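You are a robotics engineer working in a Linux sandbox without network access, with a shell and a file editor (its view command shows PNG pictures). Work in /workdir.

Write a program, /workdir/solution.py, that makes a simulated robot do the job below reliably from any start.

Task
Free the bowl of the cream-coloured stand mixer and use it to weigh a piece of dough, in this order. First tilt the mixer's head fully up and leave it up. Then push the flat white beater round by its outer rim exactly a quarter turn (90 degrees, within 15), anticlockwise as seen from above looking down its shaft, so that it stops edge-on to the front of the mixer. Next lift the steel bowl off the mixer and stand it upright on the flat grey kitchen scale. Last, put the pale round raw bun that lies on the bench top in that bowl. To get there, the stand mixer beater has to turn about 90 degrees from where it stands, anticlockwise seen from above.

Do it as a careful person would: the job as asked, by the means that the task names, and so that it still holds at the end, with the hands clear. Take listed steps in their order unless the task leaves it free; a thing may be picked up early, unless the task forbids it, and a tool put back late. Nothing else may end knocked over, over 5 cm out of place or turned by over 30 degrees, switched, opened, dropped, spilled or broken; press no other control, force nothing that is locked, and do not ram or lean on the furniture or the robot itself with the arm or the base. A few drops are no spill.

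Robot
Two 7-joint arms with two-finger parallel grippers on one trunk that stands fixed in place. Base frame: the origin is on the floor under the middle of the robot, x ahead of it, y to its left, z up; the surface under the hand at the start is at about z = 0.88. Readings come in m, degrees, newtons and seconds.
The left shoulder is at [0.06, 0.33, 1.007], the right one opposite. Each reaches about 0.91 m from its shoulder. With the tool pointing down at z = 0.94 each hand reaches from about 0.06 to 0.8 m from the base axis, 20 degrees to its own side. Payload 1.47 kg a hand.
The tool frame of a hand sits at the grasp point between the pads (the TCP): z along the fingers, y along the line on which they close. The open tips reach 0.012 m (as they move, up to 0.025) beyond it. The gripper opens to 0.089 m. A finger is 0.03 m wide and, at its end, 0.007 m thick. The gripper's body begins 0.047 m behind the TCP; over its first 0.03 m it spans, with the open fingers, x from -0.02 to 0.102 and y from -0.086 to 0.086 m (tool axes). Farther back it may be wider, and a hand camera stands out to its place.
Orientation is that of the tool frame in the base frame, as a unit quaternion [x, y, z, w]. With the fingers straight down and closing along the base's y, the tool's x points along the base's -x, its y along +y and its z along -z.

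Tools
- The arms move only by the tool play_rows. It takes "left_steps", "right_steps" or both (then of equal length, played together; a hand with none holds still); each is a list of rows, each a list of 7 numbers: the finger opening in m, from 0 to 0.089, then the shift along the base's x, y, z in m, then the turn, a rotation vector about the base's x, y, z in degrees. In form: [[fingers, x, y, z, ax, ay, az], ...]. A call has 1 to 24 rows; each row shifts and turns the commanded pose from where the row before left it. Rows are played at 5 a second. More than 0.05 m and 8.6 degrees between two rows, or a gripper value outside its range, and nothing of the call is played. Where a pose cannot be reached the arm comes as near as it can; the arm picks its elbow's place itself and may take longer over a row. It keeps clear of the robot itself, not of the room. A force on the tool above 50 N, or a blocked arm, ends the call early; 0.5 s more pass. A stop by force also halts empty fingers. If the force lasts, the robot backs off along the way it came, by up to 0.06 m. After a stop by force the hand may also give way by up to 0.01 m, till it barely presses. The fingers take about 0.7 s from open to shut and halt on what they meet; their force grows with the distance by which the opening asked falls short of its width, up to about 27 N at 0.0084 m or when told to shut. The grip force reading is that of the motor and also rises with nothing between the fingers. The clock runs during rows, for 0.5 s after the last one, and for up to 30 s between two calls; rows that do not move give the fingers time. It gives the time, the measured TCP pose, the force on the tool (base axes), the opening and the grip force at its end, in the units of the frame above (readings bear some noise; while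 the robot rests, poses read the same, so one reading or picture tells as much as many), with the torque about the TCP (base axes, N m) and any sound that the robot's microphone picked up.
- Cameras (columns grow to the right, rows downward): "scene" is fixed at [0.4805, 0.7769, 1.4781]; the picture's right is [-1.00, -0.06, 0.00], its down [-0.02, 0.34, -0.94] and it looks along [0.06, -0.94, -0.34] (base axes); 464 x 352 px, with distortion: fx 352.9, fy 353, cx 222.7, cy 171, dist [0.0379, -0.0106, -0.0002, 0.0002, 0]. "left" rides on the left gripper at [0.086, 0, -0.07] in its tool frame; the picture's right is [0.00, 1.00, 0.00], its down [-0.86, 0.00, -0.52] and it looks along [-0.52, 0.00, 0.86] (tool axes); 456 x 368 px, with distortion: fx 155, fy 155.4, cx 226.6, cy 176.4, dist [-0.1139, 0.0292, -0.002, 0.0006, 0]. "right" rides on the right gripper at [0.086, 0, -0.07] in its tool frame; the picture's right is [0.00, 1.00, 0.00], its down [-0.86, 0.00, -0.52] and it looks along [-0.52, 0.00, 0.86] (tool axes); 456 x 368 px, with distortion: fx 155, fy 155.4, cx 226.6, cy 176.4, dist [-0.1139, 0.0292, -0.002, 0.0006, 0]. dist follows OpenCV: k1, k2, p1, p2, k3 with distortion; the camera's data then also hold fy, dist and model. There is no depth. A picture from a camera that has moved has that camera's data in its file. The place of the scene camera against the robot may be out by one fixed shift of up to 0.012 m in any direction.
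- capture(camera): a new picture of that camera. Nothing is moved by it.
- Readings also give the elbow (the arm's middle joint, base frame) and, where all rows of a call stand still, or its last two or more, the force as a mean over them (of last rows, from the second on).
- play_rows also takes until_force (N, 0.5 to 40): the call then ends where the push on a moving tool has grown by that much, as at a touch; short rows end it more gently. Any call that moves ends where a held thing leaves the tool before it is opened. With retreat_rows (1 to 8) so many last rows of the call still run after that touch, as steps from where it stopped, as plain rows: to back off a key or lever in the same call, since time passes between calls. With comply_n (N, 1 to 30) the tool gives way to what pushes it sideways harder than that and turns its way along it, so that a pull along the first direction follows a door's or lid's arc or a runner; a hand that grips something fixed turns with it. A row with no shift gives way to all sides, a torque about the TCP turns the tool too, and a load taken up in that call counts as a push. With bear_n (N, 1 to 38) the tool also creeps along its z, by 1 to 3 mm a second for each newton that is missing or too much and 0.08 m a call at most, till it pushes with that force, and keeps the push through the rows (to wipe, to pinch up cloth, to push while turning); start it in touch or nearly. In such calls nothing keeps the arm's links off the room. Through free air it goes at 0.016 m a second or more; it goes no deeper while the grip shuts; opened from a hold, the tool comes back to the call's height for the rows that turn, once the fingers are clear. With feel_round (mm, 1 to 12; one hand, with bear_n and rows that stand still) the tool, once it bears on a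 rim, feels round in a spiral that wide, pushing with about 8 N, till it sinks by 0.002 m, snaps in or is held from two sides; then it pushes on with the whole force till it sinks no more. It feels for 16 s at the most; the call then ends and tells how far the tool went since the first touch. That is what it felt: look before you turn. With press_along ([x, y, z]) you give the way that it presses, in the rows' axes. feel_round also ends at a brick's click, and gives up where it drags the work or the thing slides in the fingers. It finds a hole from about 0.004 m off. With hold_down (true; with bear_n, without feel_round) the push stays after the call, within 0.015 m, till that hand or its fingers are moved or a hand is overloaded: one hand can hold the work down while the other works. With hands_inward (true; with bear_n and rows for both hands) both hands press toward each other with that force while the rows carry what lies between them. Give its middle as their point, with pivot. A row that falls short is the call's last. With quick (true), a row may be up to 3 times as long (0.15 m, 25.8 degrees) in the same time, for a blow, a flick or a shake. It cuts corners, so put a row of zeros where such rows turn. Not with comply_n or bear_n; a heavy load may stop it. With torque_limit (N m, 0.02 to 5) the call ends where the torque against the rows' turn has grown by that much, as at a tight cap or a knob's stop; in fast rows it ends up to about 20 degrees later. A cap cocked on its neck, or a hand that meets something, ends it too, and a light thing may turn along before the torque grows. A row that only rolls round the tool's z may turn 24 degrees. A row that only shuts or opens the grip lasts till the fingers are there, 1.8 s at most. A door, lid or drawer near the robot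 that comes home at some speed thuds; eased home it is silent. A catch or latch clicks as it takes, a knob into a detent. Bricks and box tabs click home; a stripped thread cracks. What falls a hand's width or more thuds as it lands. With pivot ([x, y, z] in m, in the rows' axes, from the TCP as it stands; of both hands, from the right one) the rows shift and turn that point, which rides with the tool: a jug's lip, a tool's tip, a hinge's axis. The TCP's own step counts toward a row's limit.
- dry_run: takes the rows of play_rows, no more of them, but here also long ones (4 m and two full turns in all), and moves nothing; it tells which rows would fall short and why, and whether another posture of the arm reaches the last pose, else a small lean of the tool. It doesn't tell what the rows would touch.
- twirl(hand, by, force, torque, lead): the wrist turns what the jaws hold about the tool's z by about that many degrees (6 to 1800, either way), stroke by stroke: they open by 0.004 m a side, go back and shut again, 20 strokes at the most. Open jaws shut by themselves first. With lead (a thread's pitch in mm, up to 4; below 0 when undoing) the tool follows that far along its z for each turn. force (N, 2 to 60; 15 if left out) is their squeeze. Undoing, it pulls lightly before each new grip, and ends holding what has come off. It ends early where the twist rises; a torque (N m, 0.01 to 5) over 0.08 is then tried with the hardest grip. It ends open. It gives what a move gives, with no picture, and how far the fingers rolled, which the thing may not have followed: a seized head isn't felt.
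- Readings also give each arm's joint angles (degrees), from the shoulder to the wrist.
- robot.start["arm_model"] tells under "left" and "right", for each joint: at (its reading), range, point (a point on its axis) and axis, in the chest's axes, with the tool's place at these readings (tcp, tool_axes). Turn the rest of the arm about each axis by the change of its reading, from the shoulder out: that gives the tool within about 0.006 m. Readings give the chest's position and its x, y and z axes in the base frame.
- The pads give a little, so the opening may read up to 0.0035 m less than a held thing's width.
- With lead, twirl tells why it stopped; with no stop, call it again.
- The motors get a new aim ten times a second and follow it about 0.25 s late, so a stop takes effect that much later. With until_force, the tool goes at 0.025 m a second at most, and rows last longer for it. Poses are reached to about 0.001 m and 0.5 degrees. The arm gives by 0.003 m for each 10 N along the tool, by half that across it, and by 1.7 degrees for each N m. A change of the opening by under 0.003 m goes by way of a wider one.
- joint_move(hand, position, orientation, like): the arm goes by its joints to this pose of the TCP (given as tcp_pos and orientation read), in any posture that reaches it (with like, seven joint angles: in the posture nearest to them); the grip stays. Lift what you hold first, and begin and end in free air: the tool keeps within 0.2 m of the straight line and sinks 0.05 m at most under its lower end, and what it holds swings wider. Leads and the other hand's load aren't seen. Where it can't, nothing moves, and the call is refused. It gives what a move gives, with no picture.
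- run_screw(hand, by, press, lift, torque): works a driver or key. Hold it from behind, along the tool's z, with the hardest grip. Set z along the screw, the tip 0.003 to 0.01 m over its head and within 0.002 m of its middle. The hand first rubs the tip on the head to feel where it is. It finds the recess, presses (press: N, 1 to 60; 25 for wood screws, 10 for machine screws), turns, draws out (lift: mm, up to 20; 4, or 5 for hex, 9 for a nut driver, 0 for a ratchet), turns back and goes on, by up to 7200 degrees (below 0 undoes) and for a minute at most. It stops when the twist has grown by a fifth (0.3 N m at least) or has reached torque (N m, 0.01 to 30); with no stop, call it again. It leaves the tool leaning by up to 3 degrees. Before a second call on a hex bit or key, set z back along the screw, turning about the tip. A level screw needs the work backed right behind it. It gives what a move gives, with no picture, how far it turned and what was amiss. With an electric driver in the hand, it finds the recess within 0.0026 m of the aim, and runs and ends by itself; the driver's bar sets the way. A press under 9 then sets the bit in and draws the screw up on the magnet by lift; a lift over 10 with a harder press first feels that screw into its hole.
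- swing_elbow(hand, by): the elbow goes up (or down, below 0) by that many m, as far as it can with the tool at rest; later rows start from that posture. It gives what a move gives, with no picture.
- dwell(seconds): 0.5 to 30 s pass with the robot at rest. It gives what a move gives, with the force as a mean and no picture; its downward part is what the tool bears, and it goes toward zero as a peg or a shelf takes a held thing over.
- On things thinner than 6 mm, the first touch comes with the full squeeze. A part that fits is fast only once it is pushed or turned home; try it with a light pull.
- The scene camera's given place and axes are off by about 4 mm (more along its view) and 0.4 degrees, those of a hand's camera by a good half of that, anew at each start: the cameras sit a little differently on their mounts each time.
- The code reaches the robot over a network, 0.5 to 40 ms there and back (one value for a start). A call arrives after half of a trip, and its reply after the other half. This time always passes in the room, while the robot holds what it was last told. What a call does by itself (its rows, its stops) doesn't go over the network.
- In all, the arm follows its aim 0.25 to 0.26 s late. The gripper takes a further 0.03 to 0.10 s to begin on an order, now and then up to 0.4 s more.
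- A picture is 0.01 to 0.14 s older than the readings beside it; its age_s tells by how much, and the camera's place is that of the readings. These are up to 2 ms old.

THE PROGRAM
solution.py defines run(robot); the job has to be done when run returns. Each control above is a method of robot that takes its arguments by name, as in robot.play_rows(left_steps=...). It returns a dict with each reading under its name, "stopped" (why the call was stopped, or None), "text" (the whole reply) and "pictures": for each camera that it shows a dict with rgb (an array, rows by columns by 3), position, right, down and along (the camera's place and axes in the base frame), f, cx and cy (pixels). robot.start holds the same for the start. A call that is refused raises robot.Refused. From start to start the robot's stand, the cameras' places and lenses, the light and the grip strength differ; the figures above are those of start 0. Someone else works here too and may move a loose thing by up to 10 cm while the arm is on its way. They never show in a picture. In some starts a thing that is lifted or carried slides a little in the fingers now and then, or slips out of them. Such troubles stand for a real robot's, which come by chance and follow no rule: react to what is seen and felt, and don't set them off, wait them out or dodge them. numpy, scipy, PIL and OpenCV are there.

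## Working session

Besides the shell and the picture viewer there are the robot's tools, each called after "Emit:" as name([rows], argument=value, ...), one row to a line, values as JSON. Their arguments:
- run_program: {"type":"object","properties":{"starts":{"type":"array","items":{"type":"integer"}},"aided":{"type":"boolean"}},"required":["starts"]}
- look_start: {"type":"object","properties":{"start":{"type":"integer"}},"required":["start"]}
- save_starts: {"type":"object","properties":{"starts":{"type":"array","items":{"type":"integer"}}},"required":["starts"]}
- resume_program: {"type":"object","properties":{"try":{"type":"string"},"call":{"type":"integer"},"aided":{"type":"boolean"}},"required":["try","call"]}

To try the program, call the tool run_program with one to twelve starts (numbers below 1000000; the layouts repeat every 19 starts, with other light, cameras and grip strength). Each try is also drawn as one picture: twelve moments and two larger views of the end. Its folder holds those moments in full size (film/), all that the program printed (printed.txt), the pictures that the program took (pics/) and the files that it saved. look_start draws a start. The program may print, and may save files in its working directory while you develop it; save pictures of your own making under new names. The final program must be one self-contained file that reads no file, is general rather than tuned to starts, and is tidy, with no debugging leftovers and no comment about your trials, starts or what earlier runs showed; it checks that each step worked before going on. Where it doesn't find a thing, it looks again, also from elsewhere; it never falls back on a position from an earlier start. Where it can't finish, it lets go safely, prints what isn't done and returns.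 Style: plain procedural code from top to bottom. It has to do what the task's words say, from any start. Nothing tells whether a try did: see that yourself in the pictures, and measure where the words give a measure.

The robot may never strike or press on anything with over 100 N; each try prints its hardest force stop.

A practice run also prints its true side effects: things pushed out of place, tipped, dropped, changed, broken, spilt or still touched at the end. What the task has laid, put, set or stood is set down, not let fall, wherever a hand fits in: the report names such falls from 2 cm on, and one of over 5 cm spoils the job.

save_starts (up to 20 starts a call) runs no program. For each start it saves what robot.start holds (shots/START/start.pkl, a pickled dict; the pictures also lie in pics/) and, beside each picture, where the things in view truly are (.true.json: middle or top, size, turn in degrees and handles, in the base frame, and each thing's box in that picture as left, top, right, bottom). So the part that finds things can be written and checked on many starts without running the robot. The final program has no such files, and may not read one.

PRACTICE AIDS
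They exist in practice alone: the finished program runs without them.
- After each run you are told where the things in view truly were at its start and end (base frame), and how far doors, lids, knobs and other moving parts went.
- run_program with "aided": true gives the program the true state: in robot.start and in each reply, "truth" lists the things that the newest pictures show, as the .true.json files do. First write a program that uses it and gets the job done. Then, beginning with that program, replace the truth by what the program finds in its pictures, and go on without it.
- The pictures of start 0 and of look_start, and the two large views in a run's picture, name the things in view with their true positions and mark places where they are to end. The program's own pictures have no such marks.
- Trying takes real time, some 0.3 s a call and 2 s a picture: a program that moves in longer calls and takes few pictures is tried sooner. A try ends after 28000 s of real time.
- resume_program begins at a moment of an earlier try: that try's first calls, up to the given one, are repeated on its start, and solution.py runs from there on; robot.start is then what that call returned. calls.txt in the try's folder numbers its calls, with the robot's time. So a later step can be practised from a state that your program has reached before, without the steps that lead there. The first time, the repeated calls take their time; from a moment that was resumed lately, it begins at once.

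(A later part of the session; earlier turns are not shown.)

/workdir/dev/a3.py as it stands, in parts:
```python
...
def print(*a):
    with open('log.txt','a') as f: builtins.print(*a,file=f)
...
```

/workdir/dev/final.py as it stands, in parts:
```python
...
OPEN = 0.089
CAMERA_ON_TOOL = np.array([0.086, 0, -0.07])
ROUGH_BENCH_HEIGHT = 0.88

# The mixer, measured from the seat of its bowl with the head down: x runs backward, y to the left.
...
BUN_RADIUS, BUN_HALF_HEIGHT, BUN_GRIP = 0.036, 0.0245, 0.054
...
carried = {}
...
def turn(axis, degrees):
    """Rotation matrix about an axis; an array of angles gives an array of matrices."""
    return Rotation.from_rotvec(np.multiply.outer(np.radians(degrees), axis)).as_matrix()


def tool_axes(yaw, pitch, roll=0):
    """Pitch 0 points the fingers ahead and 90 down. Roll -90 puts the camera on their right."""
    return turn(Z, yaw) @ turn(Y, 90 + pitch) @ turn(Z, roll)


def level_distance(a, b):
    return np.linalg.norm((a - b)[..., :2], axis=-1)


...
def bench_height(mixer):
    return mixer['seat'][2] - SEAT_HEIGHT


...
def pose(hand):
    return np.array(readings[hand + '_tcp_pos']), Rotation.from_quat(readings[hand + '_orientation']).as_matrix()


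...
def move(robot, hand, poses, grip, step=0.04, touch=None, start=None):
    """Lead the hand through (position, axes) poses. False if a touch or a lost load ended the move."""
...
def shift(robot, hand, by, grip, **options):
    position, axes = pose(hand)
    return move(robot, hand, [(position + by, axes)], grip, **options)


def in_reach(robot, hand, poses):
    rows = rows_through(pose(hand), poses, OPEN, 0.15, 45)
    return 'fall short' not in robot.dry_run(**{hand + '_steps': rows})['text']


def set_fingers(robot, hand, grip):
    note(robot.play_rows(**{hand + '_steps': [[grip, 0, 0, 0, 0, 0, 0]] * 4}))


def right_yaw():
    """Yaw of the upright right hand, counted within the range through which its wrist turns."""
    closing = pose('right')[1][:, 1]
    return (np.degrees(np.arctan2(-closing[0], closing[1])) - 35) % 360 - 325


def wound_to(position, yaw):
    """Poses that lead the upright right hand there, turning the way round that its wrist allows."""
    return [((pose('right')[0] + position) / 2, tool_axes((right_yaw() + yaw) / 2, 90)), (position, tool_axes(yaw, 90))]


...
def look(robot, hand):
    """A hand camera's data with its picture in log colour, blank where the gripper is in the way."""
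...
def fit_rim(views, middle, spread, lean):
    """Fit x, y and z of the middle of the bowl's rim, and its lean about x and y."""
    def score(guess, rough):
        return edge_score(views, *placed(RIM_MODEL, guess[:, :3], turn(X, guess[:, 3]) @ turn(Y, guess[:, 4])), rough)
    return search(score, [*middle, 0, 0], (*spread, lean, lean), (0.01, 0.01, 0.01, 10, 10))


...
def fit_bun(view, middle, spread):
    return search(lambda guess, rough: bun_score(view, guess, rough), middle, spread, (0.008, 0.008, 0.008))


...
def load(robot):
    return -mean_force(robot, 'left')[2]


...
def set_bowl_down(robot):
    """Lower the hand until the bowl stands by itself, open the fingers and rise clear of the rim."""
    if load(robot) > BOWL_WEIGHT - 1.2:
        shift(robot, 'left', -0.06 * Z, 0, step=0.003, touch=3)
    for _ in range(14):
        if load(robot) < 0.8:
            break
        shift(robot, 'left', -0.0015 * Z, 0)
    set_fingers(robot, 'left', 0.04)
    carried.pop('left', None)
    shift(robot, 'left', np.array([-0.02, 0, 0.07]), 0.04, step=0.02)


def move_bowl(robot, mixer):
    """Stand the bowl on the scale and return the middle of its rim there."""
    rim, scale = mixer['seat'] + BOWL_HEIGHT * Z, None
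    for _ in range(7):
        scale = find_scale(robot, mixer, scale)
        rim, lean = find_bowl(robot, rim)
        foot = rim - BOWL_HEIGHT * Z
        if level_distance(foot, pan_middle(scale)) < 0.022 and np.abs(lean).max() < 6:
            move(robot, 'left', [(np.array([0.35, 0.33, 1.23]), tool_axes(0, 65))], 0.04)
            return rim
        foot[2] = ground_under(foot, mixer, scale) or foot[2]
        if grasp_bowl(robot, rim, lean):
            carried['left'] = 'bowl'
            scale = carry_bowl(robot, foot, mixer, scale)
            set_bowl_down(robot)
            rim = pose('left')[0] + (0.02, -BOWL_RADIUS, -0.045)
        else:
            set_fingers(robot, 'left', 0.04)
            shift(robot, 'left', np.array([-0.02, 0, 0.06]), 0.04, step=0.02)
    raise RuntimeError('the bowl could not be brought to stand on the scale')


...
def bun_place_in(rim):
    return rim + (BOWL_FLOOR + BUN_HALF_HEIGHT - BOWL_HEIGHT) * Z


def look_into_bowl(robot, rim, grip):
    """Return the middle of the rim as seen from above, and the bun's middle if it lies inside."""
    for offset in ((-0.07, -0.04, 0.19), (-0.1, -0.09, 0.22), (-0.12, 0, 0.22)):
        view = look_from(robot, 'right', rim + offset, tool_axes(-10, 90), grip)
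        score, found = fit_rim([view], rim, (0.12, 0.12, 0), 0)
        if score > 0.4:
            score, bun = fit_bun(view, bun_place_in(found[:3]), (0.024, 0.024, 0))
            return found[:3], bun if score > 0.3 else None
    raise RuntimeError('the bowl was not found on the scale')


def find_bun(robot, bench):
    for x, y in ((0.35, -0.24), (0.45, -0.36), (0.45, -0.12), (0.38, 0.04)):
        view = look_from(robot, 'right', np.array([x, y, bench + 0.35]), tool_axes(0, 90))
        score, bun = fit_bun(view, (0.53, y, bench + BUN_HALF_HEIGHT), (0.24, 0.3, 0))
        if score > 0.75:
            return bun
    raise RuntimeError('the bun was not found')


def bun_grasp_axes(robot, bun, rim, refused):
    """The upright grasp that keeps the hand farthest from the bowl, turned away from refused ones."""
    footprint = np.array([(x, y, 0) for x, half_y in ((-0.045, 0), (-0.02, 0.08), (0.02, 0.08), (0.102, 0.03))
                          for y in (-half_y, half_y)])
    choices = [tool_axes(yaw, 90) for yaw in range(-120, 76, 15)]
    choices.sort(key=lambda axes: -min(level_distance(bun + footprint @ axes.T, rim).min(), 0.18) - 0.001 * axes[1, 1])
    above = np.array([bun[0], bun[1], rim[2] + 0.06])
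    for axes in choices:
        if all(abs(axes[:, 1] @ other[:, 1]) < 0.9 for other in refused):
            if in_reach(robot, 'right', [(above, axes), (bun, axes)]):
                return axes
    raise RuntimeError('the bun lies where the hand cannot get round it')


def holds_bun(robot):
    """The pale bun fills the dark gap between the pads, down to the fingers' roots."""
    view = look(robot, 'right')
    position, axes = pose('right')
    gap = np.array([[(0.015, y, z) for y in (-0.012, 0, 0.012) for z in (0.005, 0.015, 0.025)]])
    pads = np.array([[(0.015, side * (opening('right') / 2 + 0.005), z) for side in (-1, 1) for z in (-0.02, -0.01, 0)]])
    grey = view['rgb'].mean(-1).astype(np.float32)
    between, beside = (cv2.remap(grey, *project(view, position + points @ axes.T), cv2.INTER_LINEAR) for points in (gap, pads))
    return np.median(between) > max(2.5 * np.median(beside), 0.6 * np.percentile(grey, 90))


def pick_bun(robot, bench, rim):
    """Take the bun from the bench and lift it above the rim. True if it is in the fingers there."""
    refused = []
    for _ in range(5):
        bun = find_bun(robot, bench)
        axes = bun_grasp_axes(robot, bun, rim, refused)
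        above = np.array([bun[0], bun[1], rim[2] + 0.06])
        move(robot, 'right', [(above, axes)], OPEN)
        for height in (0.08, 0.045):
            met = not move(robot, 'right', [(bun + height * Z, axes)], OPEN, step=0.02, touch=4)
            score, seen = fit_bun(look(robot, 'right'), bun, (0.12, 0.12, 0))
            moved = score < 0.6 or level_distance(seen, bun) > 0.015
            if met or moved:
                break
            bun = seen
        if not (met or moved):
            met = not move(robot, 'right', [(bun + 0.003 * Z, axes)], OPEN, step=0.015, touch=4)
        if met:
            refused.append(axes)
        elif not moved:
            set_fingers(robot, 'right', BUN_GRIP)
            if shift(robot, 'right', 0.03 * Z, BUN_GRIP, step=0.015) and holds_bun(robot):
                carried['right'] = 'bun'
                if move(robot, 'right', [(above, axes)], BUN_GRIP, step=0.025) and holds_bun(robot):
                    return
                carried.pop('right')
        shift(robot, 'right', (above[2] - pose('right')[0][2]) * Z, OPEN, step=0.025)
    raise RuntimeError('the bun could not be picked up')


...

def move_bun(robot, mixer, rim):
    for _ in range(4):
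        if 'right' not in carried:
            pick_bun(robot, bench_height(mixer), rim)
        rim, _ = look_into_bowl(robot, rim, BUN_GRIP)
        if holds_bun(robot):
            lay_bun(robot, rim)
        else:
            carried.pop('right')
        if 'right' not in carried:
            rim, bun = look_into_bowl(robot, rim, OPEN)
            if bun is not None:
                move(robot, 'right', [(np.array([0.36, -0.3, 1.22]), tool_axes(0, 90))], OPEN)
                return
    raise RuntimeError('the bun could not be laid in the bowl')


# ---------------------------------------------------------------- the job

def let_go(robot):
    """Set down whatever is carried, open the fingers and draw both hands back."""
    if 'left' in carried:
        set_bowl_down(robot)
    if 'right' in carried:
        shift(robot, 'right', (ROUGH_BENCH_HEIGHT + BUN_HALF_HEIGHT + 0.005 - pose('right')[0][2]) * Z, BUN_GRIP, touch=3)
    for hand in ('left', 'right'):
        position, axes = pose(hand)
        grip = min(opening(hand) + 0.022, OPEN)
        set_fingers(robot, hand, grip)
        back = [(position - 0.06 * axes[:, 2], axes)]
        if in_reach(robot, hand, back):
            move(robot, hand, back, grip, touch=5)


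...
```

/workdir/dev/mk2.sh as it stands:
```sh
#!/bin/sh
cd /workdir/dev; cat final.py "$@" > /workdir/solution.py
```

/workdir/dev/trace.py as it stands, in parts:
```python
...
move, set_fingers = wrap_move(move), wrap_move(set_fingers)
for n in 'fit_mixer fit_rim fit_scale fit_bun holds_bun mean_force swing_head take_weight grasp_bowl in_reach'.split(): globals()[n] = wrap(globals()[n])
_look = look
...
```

```bash
cd /workdir; python - <<'EOF'
import json,glob
for s in (0,1,2):
    d=json.load(open(glob.glob(f'/workdir/shots/{s}/pics/*scene.true.json')[0]))
    print(type(d), list(d)[:5])
    for t in (d['things'] if 'things' in d else d.values()):
        print(s,str(t)[:260])
EOF
```

```text
<class 'dict'> ['time_s', 'things']
0 {'name': 'stand mixer head', 'centre': [0.831, 0.14, 1.166], 'handles': [[0.654, 0.14, 1.168]], 'moves': 'turns', 'axis': [0.0, 1.0, 0.0], 'pivot': [0.955, 0.14, 1.112], 'now': -0.0, 'shut_open': [0.0, 50.0], 'box': [-21, 167, 163, 253]}
0 {'name': 'stand mixer beater', 'centre': [0.75, 0.14, 1.011], 'moves': 'turns', 'axis': [0.0, 0.0, 1.0], 'pivot': [0.75, 0.14, 1.068], 'now': 0.0, 'shut_open': [0.0, 180.0], 'box': [106, 248, 129, 276]}
0 {'name': 'mixer bowl', 'centre': [0.75, 0.122, 0.996], 'size': [0.237, 0.2, 0.15], 'yaw': -90.0, 'tilt': 0, 'foot_top_z': [0.92, 1.071], 'handles': [[0.75, 0.01, 1.02]], 'box': [64, 227, 164, 320]}
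0 {'name': 'kitchen scale pan', 'top': [0.458, 0.01, 0.898], 'size': [0.146, 0.14], 'yaw': -90.0}
0 {'name': 'raw bun', 'centre': [0.45, -0.2, 0.904], 'corners': [[0.486, -0.2, 0.898], [0.45, -0.164, 0.898], [0.415, -0.2, 0.897], [0.45, -0.236, 0.898]], 'top_z': 0.929, 'box': [240, 229, 264, 249]}
0 {'name': 'microwave power dial', 'centre': [0.695, 0.392, 1.074], 'handles': [[0.695, 0.392, 1.074]], 'moves': 'turns', 'axis': [1.0, 0.0, 0.0], 'pivot': [0.709, 0.392, 1.074], 'now': 180.0, 'shut_open': [0.0, 180.0], 'box': [77, 325, 108, 356]}
0 {'name': 'tea towel', 'centre': [0.511, 0.51, 0.881], 'corners': [[0.687, 0.377, 0.881], [0.69, 0.64, 0.881], [0.327, 0.649, 0.881], [0.325, 0.386, 0.881]], 'top_z': 0.883, 'own_corners': [[0.327, 0.649, 0.881], [0.325, 0.386, 0.881], [0.687, 0.377, 0.881], [0
0 {'name': 'kitchen scale tare button', 'centre': [0.354, -0.045, 0.899], 'handles': [[0.354, -0.045, 0.901]], 'moves': 'slides', 'axis': [0.0, 0.0, -1.0], 'now': -0.0, 'shut_open': [0.0, 0.002], 'box': [285, 268, 292, 272]}
0 {'name': 'kitchen cleaner bottle trigger', 'centre': [0.366, 0.758, 1.105], 'handles': [[0.362, 0.763, 1.1]], 'moves': 'turns', 'axis': [-0.77, -0.64, 0.0], 'pivot': [0.369, 0.755, 1.128], 'now': -0.0, 'shut_open': [0.0, 20.0]}
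<class 'dict'> ['time_s', 'things']
1 {'name': 'stand mixer head', 'centre': [0.881, 0.14, 1.166], 'handles': [[0.704, 0.14, 1.168]], 'moves': 'turns', 'axis': [0.0, 1.0, 0.0], 'pivot': [1.005, 0.14, 1.112], 'now': -0.0, 'shut_open': [0.0, 50.0], 'box': [30, 147, 186, 236]}
1 {'name': 'stand mixer beater', 'centre': [0.8, 0.14, 1.011], 'moves': 'turns', 'axis': [0.0, 0.0, 1.0], 'pivot': [0.8, 0.14, 1.068], 'now': 0.0, 'shut_open': [0.0, 180.0], 'box': [128, 232, 159, 259]}
1 {'name': 'mixer bowl', 'centre': [0.8, 0.122, 0.996], 'size': [0.237, 0.2, 0.15], 'yaw': -90.0, 'tilt': 0, 'foot_top_z': [0.92, 1.071], 'handles': [[0.8, 0.01, 1.02]], 'box': [95, 214, 188, 298]}
1 {'name': 'kitchen scale pan', 'top': [0.508, 0.01, 0.898], 'size': [0.146, 0.14], 'yaw': -90.0}
1 {'name': 'raw bun', 'centre': [0.5, -0.2, 0.904], 'corners': [[0.536, -0.2, 0.898], [0.5, -0.164, 0.898], [0.465, -0.2, 0.897], [0.5, -0.236, 0.898]], 'top_z': 0.929, 'box': [285, 233, 309, 254]}
1 {'name': 'kitchen scale tare button', 'centre': [0.404, -0.045, 0.899], 'handles': [[0.404, -0.045, 0.901]], 'moves': 'slides', 'axis': [0.0, 0.0, -1.0], 'now': -0.0, 'shut_open': [0.0, 0.002], 'box': [321, 281, 327, 286]}
<class 'dict'> ['time_s', 'things']
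2 {'name': 'stand mixer head', 'centre': [0.831, 0.19, 1.166], 'handles': [[0.654, 0.19, 1.168]], 'moves': 'turns', 'axis': [0.0, 1.0, 0.0], 'pivot': [0.955, 0.19, 1.112], 'now': -0.0, 'shut_open': [0.0, 50.0], 'box': [-21, 171, 163, 257]}
2 {'name': 'stand mixer beater', 'centre': [0.75, 0.19, 1.011], 'moves': 'turns', 'axis': [0.0, 0.0, 1.0], 'pivot': [0.75, 0.19, 1.068], 'now': 0.0, 'shut_open': [0.0, 180.0], 'box': [108, 252, 127, 280]}
2 {'name': 'mixer bowl', 'centre': [0.75, 0.172, 0.996], 'size': [0.237, 0.2, 0.15], 'yaw': -90.0, 'tilt': 0, 'foot_top_z': [0.92, 1.071], 'handles': [[0.75, 0.06, 1.02]], 'box': [62, 229, 165, 325]}
2 {'name': 'kitchen scale pan', 'top': [0.458, 0.06, 0.898], 'size': [0.146, 0.14], 'yaw': -90.0}
2 {'name': 'raw bun', 'centre': [0.45, -0.15, 0.904], 'corners': [[0.486, -0.15, 0.898], [0.45, -0.114, 0.898], [0.415, -0.15, 0.897], [0.45, -0.186, 0.898]], 'top_z': 0.929, 'box': [229, 227, 250, 245]}
2 {'name': 'microwave power dial', 'centre': [0.695, 0.442, 1.074], 'handles': [[0.695, 0.442, 1.074]], 'moves': 'turns', 'axis': [1.0, 0.0, 0.0], 'pivot': [0.709, 0.442, 1.074], 'now': 180.0, 'shut_open': [0.0, 180.0], 'box': [93, 332, 124, 357]}
2 {'name': 'kitchen scale', 'centre': [0.44, 0.06, 0.889], 'size': [0.17, 0.22, 0.018], 'yaw': -90.0, 'tilt': 0, 'foot_top_z': [0.88, 0.898], 'box': [210, 257, 298, 301]}
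```

View /workdir/start0/pics/000_scene.png

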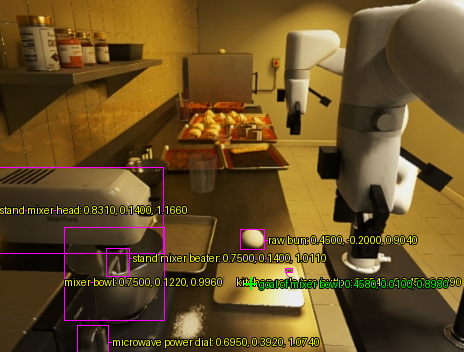

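```bash
cd /workdir/dev; python - <<'EOF'
s=open('final.py').read()
def rep(a,b):
    global s
    assert s.count(a)==1,(s.count(a),a)
    s=s.replace(a,b)
def between(a,b,new):
    global s
    i=s.index(a);j=s.index(b,i)
    s=s[:i]+new+s[j:]
rep("ROUGH_BENCH_HEIGHT = 0.88\n","RIGHT_YAWS = range(-300, 16, 15)\nROUGH_BENCH_HEIGHT = 0.88\n")
between('def look_into_bowl(','def holds_bun(','''def look_into_bowl(robot, rim, grip):
    """Return the middle of the rim as seen from above, and the bun's middle if it lies inside."""
    for offset in ((-0.02, -0.03, 0.11), (-0.06, -0.07, 0.15), (-0.08, 0, 0.15)):
        move(robot, 'right', wound_to(rim + offset, right_yaw()), grip, step=0.025)
        view = look(robot, 'right')
        score, found = fit_rim([view], rim, (0.12, 0.12, 0), 0)
        if score > 0.4:
            score, bun = fit_bun(view, bun_place_in(found[:3]), (0.024, 0.024, 0))
            return found[:3], bun if score > 0.3 else None
    raise RuntimeError('the bowl was not found on the scale')


def find_bun(robot, bench):
    for x, y in ((0.35, -0.24), (0.45, -0.36), (0.45, -0.12), (0.38, 0.04)):
        move(robot, 'right', wound_to(np.array([x + 0.086, y, bench + 0.28]), 0), OPEN)
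        score, bun = fit_bun(look(robot, 'right'), (0.53, y, bench + BUN_HALF_HEIGHT), (0.24, 0.3, 0))
        if score > 0.75:
            return bun
    raise RuntimeError('the bun was not found')


def bun_approach(robot, bun, rim, refused):
    """Choose the grasp that keeps the hand farthest from the bowl, turned away from refused yaws.

    Close to the bowl the hand leans away from it. Returns yaw, axes and where the approach begins.
    """
    footprint = np.array([(x, y, 0) for x, half_y in ((-0.045, 0), (-0.02, 0.08), (0.02, 0.08), (0.102, 0.03))
                          for y in (-half_y, half_y)])
    lean = np.clip(400 * (0.2 - level_distance(bun, rim)), 0, 28)
    room = {yaw: min(level_distance(bun + footprint @ tool_axes(yaw, 90).T, rim).min(), 0.18) for yaw in RIGHT_YAWS}
    for yaw in sorted(RIGHT_YAWS, key=lambda yaw: (-room[yaw], abs(yaw - right_yaw()))):
        axes = tool_axes(yaw, 90 - lean)
        above = bun + axes[:, 2] / axes[2, 2] * (rim[2] + 0.06 - bun[2])
        if all(abs(np.cos(np.radians(yaw - other))) < 0.9 for other in refused):
            if in_reach(robot, 'right', wound_to(above, yaw) + [(above, axes), (bun, axes)]):
                return yaw, axes, above
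    raise RuntimeError('the bun lies where the hand cannot get round it')


''')
between('def pick_bun(','def move_bun(','''def reach_round_bun(robot, bun, axes):
    """Come down round the bun, checking its place on the way. Returns 'there', 'moved' or 'blocked'."""
    for distance in (0.08, 0.045):
        if not move(robot, 'right', [(bun - distance * axes[:, 2], axes)], OPEN, step=0.02, touch=4):
            return 'blocked'
        score, seen = fit_bun(look(robot, 'right'), bun, (0.12, 0.12, 0))
        if score < 0.6 or level_distance(seen, bun) > 0.015:
            return 'moved'
        bun = seen
    return 'there' if move(robot, 'right', [(bun + 0.003 * Z, axes)], OPEN, step=0.015, touch=4) else 'blocked'


def pick_bun(robot, bench, rim):
    """Take the bun from the bench and lift it above the rim."""
    refused = []
    for _ in range(5):
        bun = find_bun(robot, bench)
        yaw, axes, above = bun_approach(robot, bun, rim, refused)
        move(robot, 'right', wound_to(above, yaw) + [(above, axes)], OPEN)
        outcome = reach_round_bun(robot, bun, axes)
        if outcome == 'blocked':
            refused.append(yaw)
        if outcome == 'there':
            set_fingers(robot, 'right', BUN_GRIP)
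            carried['bun'] = [(above, axes), pose('right')]
            if shift(robot, 'right', -0.03 * axes[:, 2], BUN_GRIP, step=0.015) and holds_bun(robot):
                if move(robot, 'right', [(above, axes)], BUN_GRIP, step=0.025) and holds_bun(robot):
                    return
            del carried['bun']
        move(robot, 'right', [(above, axes)], OPEN, step=0.025)
    raise RuntimeError('the bun could not be picked up')


def way_into_bowl(robot, rim):
    """Poses over, in and on the floor of the bowl. The hand leans so that its camera clears the wall."""
    for yaw in sorted(RIGHT_YAWS, key=lambda yaw: abs(yaw - right_yaw())):
        leaning = tool_axes(yaw, 105)
        floor = bun_place_in(rim) + 0.003 * (turn(Z, yaw) @ X + Z)
        above, inside = (np.array([floor[0], floor[1], rim[2] + height]) for height in (0.06, -0.03))
        over, down = wound_to(above, yaw), [(inside, leaning), (floor, leaning)]
        if in_reach(robot, 'right', over + down):
            return over, down
    raise RuntimeError('the hand cannot reach into the bowl')


def lay_bun(robot, rim):
    """Lower the bun to the bowl's floor and let go. If something is in the way, keep it and rise again."""
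    over, down = way_into_bowl(robot, rim)
    if move(robot, 'right', over, BUN_GRIP, step=0.025):
        move(robot, 'right', down, BUN_GRIP, step=0.01, touch=3)
    grip = BUN_GRIP
    if pose('right')[0][2] < bun_place_in(rim)[2] + 0.02 or not holds_bun(robot):
        grip = 0.077
        set_fingers(robot, 'right', grip)
        del carried['bun']
    way_out = down[:1] if pose('right')[0][2] < down[0][0][2] else []
    move(robot, 'right', way_out + over[-1:], grip, step=0.015)


''')
between('def move_bun(','# ---------------------------------------------------------------- the job','''def move_bun(robot, mixer, rim):
    for _ in range(4):
        if 'bun' not in carried:
            pick_bun(robot, bench_height(mixer), rim)
        rim, _ = look_into_bowl(robot, rim, BUN_GRIP)
        if holds_bun(robot):
            lay_bun(robot, rim)
        else:
            del carried['bun']
        if 'bun' not in carried:
            rim, bun = look_into_bowl(robot, rim, OPEN)
            if bun is not None:
                move(robot, 'right', wound_to(np.array([0.38, -0.28, 1.22]), right_yaw()), OPEN)
                return
    raise RuntimeError('the bun could not be laid in the bowl')


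''')
rep("carried.pop('left', None)","carried.pop('bowl', None)")
rep("carried['left'] = 'bowl'","carried['bowl'] = True")
rep("if 'left' in carried:","if 'bowl' in carried:")
rep('''    if 'right' in carried:
        shift(robot, 'right', (ROUGH_BENCH_HEIGHT + BUN_HALF_HEIGHT + 0.005 - pose('right')[0][2]) * Z, BUN_GRIP, touch=3)
''','''    if 'bun' in carried:
        way_back = carried['bun']
        shift(robot, 'right', max(way_back[0][0][2] - pose('right')[0][2], 0) * Z, BUN_GRIP, step=0.015)
        move(robot, 'right', way_back, BUN_GRIP, step=0.015, touch=3)
''')
open('final.py','w').write(s)
EOF
sed -i "s/swing_head take_weight/swing_head reach_round_bun take_weight/" trace.py; sh mk2.sh trace.py; python -c "import ast;ast.parse(open('/workdir/solution.py').read())"; python -m pyflakes final.py 2>&1 | head
```

```text
python3.13: No module named pyflakes
```

Emit:
run_program(starts=[1,2,11], aided=true)

```text
start 1: the program ran to its end; ended at 206 s after 136 calls; force stops 0; side effects: none; picture: runs/019_start1/film.png
truly, at the start (base frame, m): stand mixer head middle [0.881, 0.14, 1.166], turned to -0.0 degrees (shut 0.0, open 50.0); stand mixer beater middle [0.8, 0.14, 1.011], turned to 0.0 degrees (shut 0.0, open 180.0); mixer bowl middle [0.8, 0.122, 0.996], turned -90.0 degrees; kitchen scale pan top [0.508, 0.01, 0.898], turned -90.0 degrees; raw bun middle [0.5, -0.2, 0.904]; kitchen scale tare button middle [0.404, -0.045, 0.899], slid to -0.0 (shut 0.0, open 0.002)
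truly, at the end (base frame, m): stand mixer head middle [0.966, 0.14, 1.242], turned to 49.9 degrees (shut 0.0, open 50.0); stand mixer beater middle [0.796, 0.14, 1.204], turned to 89.8 degrees (shut 0.0, open 180.0); mixer bowl middle [0.514, -0.009, 0.973], turned -86.0 degrees; raw bun middle [0.513, 0.004, 0.928]; kitchen scale tare button middle [0.404, -0.045, 0.899], slid to -0.0 (shut 0.0, open 0.002); microwave power dial middle [0.745, 0.392, 1.074], turned to 180.0 degrees (shut 0.0, open 180.0); tea towel middle [0.561, 0.51, 0.881], its own corners [[0.377, 0.649, 0.881], [0.375, 0.386, 0.881], [0.737, 0.377, 0.881], [0.74, 0.64, 0.881]], 100% lying open
truly, parts that move: stand mixer head turns from 0 (shut) to 50 (open) degrees: -0 at the start, -0 to 50 on the way, 49.9 at the end; stand mixer beater turns from 0 (shut) to 180 (open) degrees: 0 at the start, 0 to 89.8 on the way, 89.8 at the end; kitchen scale tare button slides from 0 (shut) to 2 (open) mm: -0 at the start, -0 to -0 on the way, -0 at the end; microwave power dial turns from 0 (shut) to 180 (open) degrees: 180 at the start, 180 to 180 on the way, 180 at the end; microwave timer dial turns from 0 (shut) to 300 (open) degrees: 0 at the start, 0 to 0 on the way, 0 at the end; stand mixer speed dial turns from 0 (shut) to 120 (open) degrees: 0 at the start, 0 to 0 on the way, 0 at the end; microwave door turns from 0 (shut) to 100 (open) degrees: 0 at the start, 0 to 0 on the way, 0 at the end; top steel cabinet drawer slides from 0 (shut) to 475 (open) mm: 0 at the start, 0 to 0 on the way, 0 at the end
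Done: the head is up, the beater is edge-on, and the bun lies in the bowl on the scale.

start 2: the program ran to its end; ended at 204 s after 138 calls; force stops 0; side effects: none; picture: runs/019_start2/film.png
truly, at the start (base frame, m): stand mixer head middle [0.831, 0.19, 1.166], turned to -0.0 degrees (shut 0.0, open 50.0); stand mixer beater middle [0.75, 0.19, 1.011], turned to 0.0 degrees (shut 0.0, open 180.0); mixer bowl middle [0.75, 0.172, 0.996], turned -90.0 degrees; kitchen scale pan top [0.458, 0.06, 0.898], turned -90.0 degrees; raw bun middle [0.45, -0.15, 0.904]; microwave power dial middle [0.695, 0.442, 1.074], turned to 180.0 degrees (shut 0.0, open 180.0); kitchen scale middle [0.44, 0.06, 0.889], turned -90.0 degrees
truly, at the end (base frame, m): stand mixer head middle [0.916, 0.19, 1.242], turned to 49.9 degrees (shut 0.0, open 50.0); stand mixer beater middle [0.746, 0.19, 1.204], turned to 86.9 degrees (shut 0.0, open 180.0); mixer bowl middle [0.468, 0.045, 0.973], turned -81.0 degrees; raw bun middle [0.469, 0.066, 0.928]; microwave power dial middle [0.695, 0.442, 1.074], turned to 180.0 degrees (shut 0.0, open 180.0); kitchen scale tare button middle [0.354, 0.005, 0.899], slid to -0.0 (shut 0.0, open 0.002); kitchen scale middle [0.44, 0.06, 0.889], turned -90.0 degrees; microwave timer dial middle [0.695, 0.442, 0.977], turned to 0.0 degrees (shut 0.0, open 300.0); tea towel middle [0.511, 0.56, 0.881], its own corners [[0.327, 0.699, 0.881], [0.325, 0.436, 0.881], [0.687, 0.427, 0.881], [0.69, 0.69, 0.881]], 100% lying open
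truly, parts that move: stand mixer head turns from 0 (shut) to 50 (open) degrees: -0 at the start, -0 to 50 on the way, 49.9 at the end; stand mixer beater turns from 0 (shut) to 180 (open) degrees: 0 at the start, 0 to 86.9 on the way, 86.9 at the end; microwave power dial turns from 0 (shut) to 180 (open) degrees: 180 at the start, 180 to 180 on the way, 180 at the end; microwave timer dial turns from 0 (shut) to 300 (open) degrees: 0 at the start, 0 to 0 on the way, 0 at the end; kitchen scale tare button slides from 0 (shut) to 2 (open) mm: -0 at the start, -0 to -0 on the way, -0 at the end; stand mixer speed dial turns from 0 (shut) to 120 (open) degrees: 0 at the start, 0 to 0 on the way, 0 at the end; microwave door turns from 0 (shut) to 100 (open) degrees: 0 at the start, 0 to 0 on the way, 0 at the end; top steel cabinet drawer slides from 0 (shut) to 475 (open) mm: 0 at the start, 0 to 0 on the way, 0 at the end
Done: the head is up, the beater is edge-on, and the bun lies in the bowl on the scale.

start 11: the program ran to its end; ended at 379 s after 258 calls; force stops 0; side effects: none; picture: runs/019_start11/film.png
truly, at the start (base frame, m): stand mixer head middle [0.831, 0.19, 1.166], turned to -0.0 degrees (shut 0.0, open 50.0); stand mixer beater middle [0.75, 0.19, 1.011], turned to 0.0 degrees (shut 0.0, open 180.0); mixer bowl middle [0.75, 0.172, 0.996], turned -90.0 degrees; kitchen scale pan top [0.458, 0.06, 0.898], turned -90.0 degrees; raw bun middle [0.45, -0.15, 0.904]; microwave power dial middle [0.695, 0.442, 1.074], turned to 180.0 degrees (shut 0.0, open 180.0); kitchen scale middle [0.44, 0.06, 0.889], turned -90.0 degrees
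truly, at the end (base frame, m): stand mixer head middle [0.916, 0.19, 1.242], turned to 49.8 degrees (shut 0.0, open 50.0); stand mixer beater middle [0.746, 0.19, 1.204], turned to 93.0 degrees (shut 0.0, open 180.0); mixer bowl middle [0.459, 0.044, 0.973], turned -86.0 degrees; raw bun middle [0.45, -0.15, 0.904]; kitchen scale tare button middle [0.354, 0.005, 0.899], slid to -0.0 (shut 0.0, open 0.002); kitchen scale middle [0.44, 0.06, 0.889], turned -90.0 degrees; small baking tray middle [0.695, -0.13, 0.893], turned -92.0 degrees; microwave power dial middle [0.695, 0.442, 1.074], turned to 180.0 degrees (shut 0.0, open 180.0)
truly, parts that move: stand mixer head turns from 0 (shut) to 50 (open) degrees: -0 at the start, -0 to 50 on the way, 49.8 at the end; stand mixer beater turns from 0 (shut) to 180 (open) degrees: 0 at the start, 0 to 93 on the way, 93 at the end; microwave power dial turns from 0 (shut) to 180 (open) degrees: 180 at the start, 180 to 180 on the way, 180 at the end; microwave timer dial turns from 0 (shut) to 300 (open) degrees: 0 at the start, 0 to 0 on the way, 0 at the end; kitchen scale tare button slides from 0 (shut) to 2 (open) mm: -0 at the start, -0 to -0 on the way, -0 at the end; stand mixer speed dial turns from 0 (shut) to 120 (open) degrees: 0 at the start, 0 to 0 on the way, 0 at the end; microwave door turns from 0 (shut) to 100 (open) degrees: 0 at the start, 0 to 0 on the way, 0 at the end; top steel cabinet drawer slides from 0 (shut) to 475 (open) mm: 0 at the start, 0 to 0 on the way, 0 at the end
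Stopped: the bun could not be picked up. Not done: put the bun in the bowl.
```

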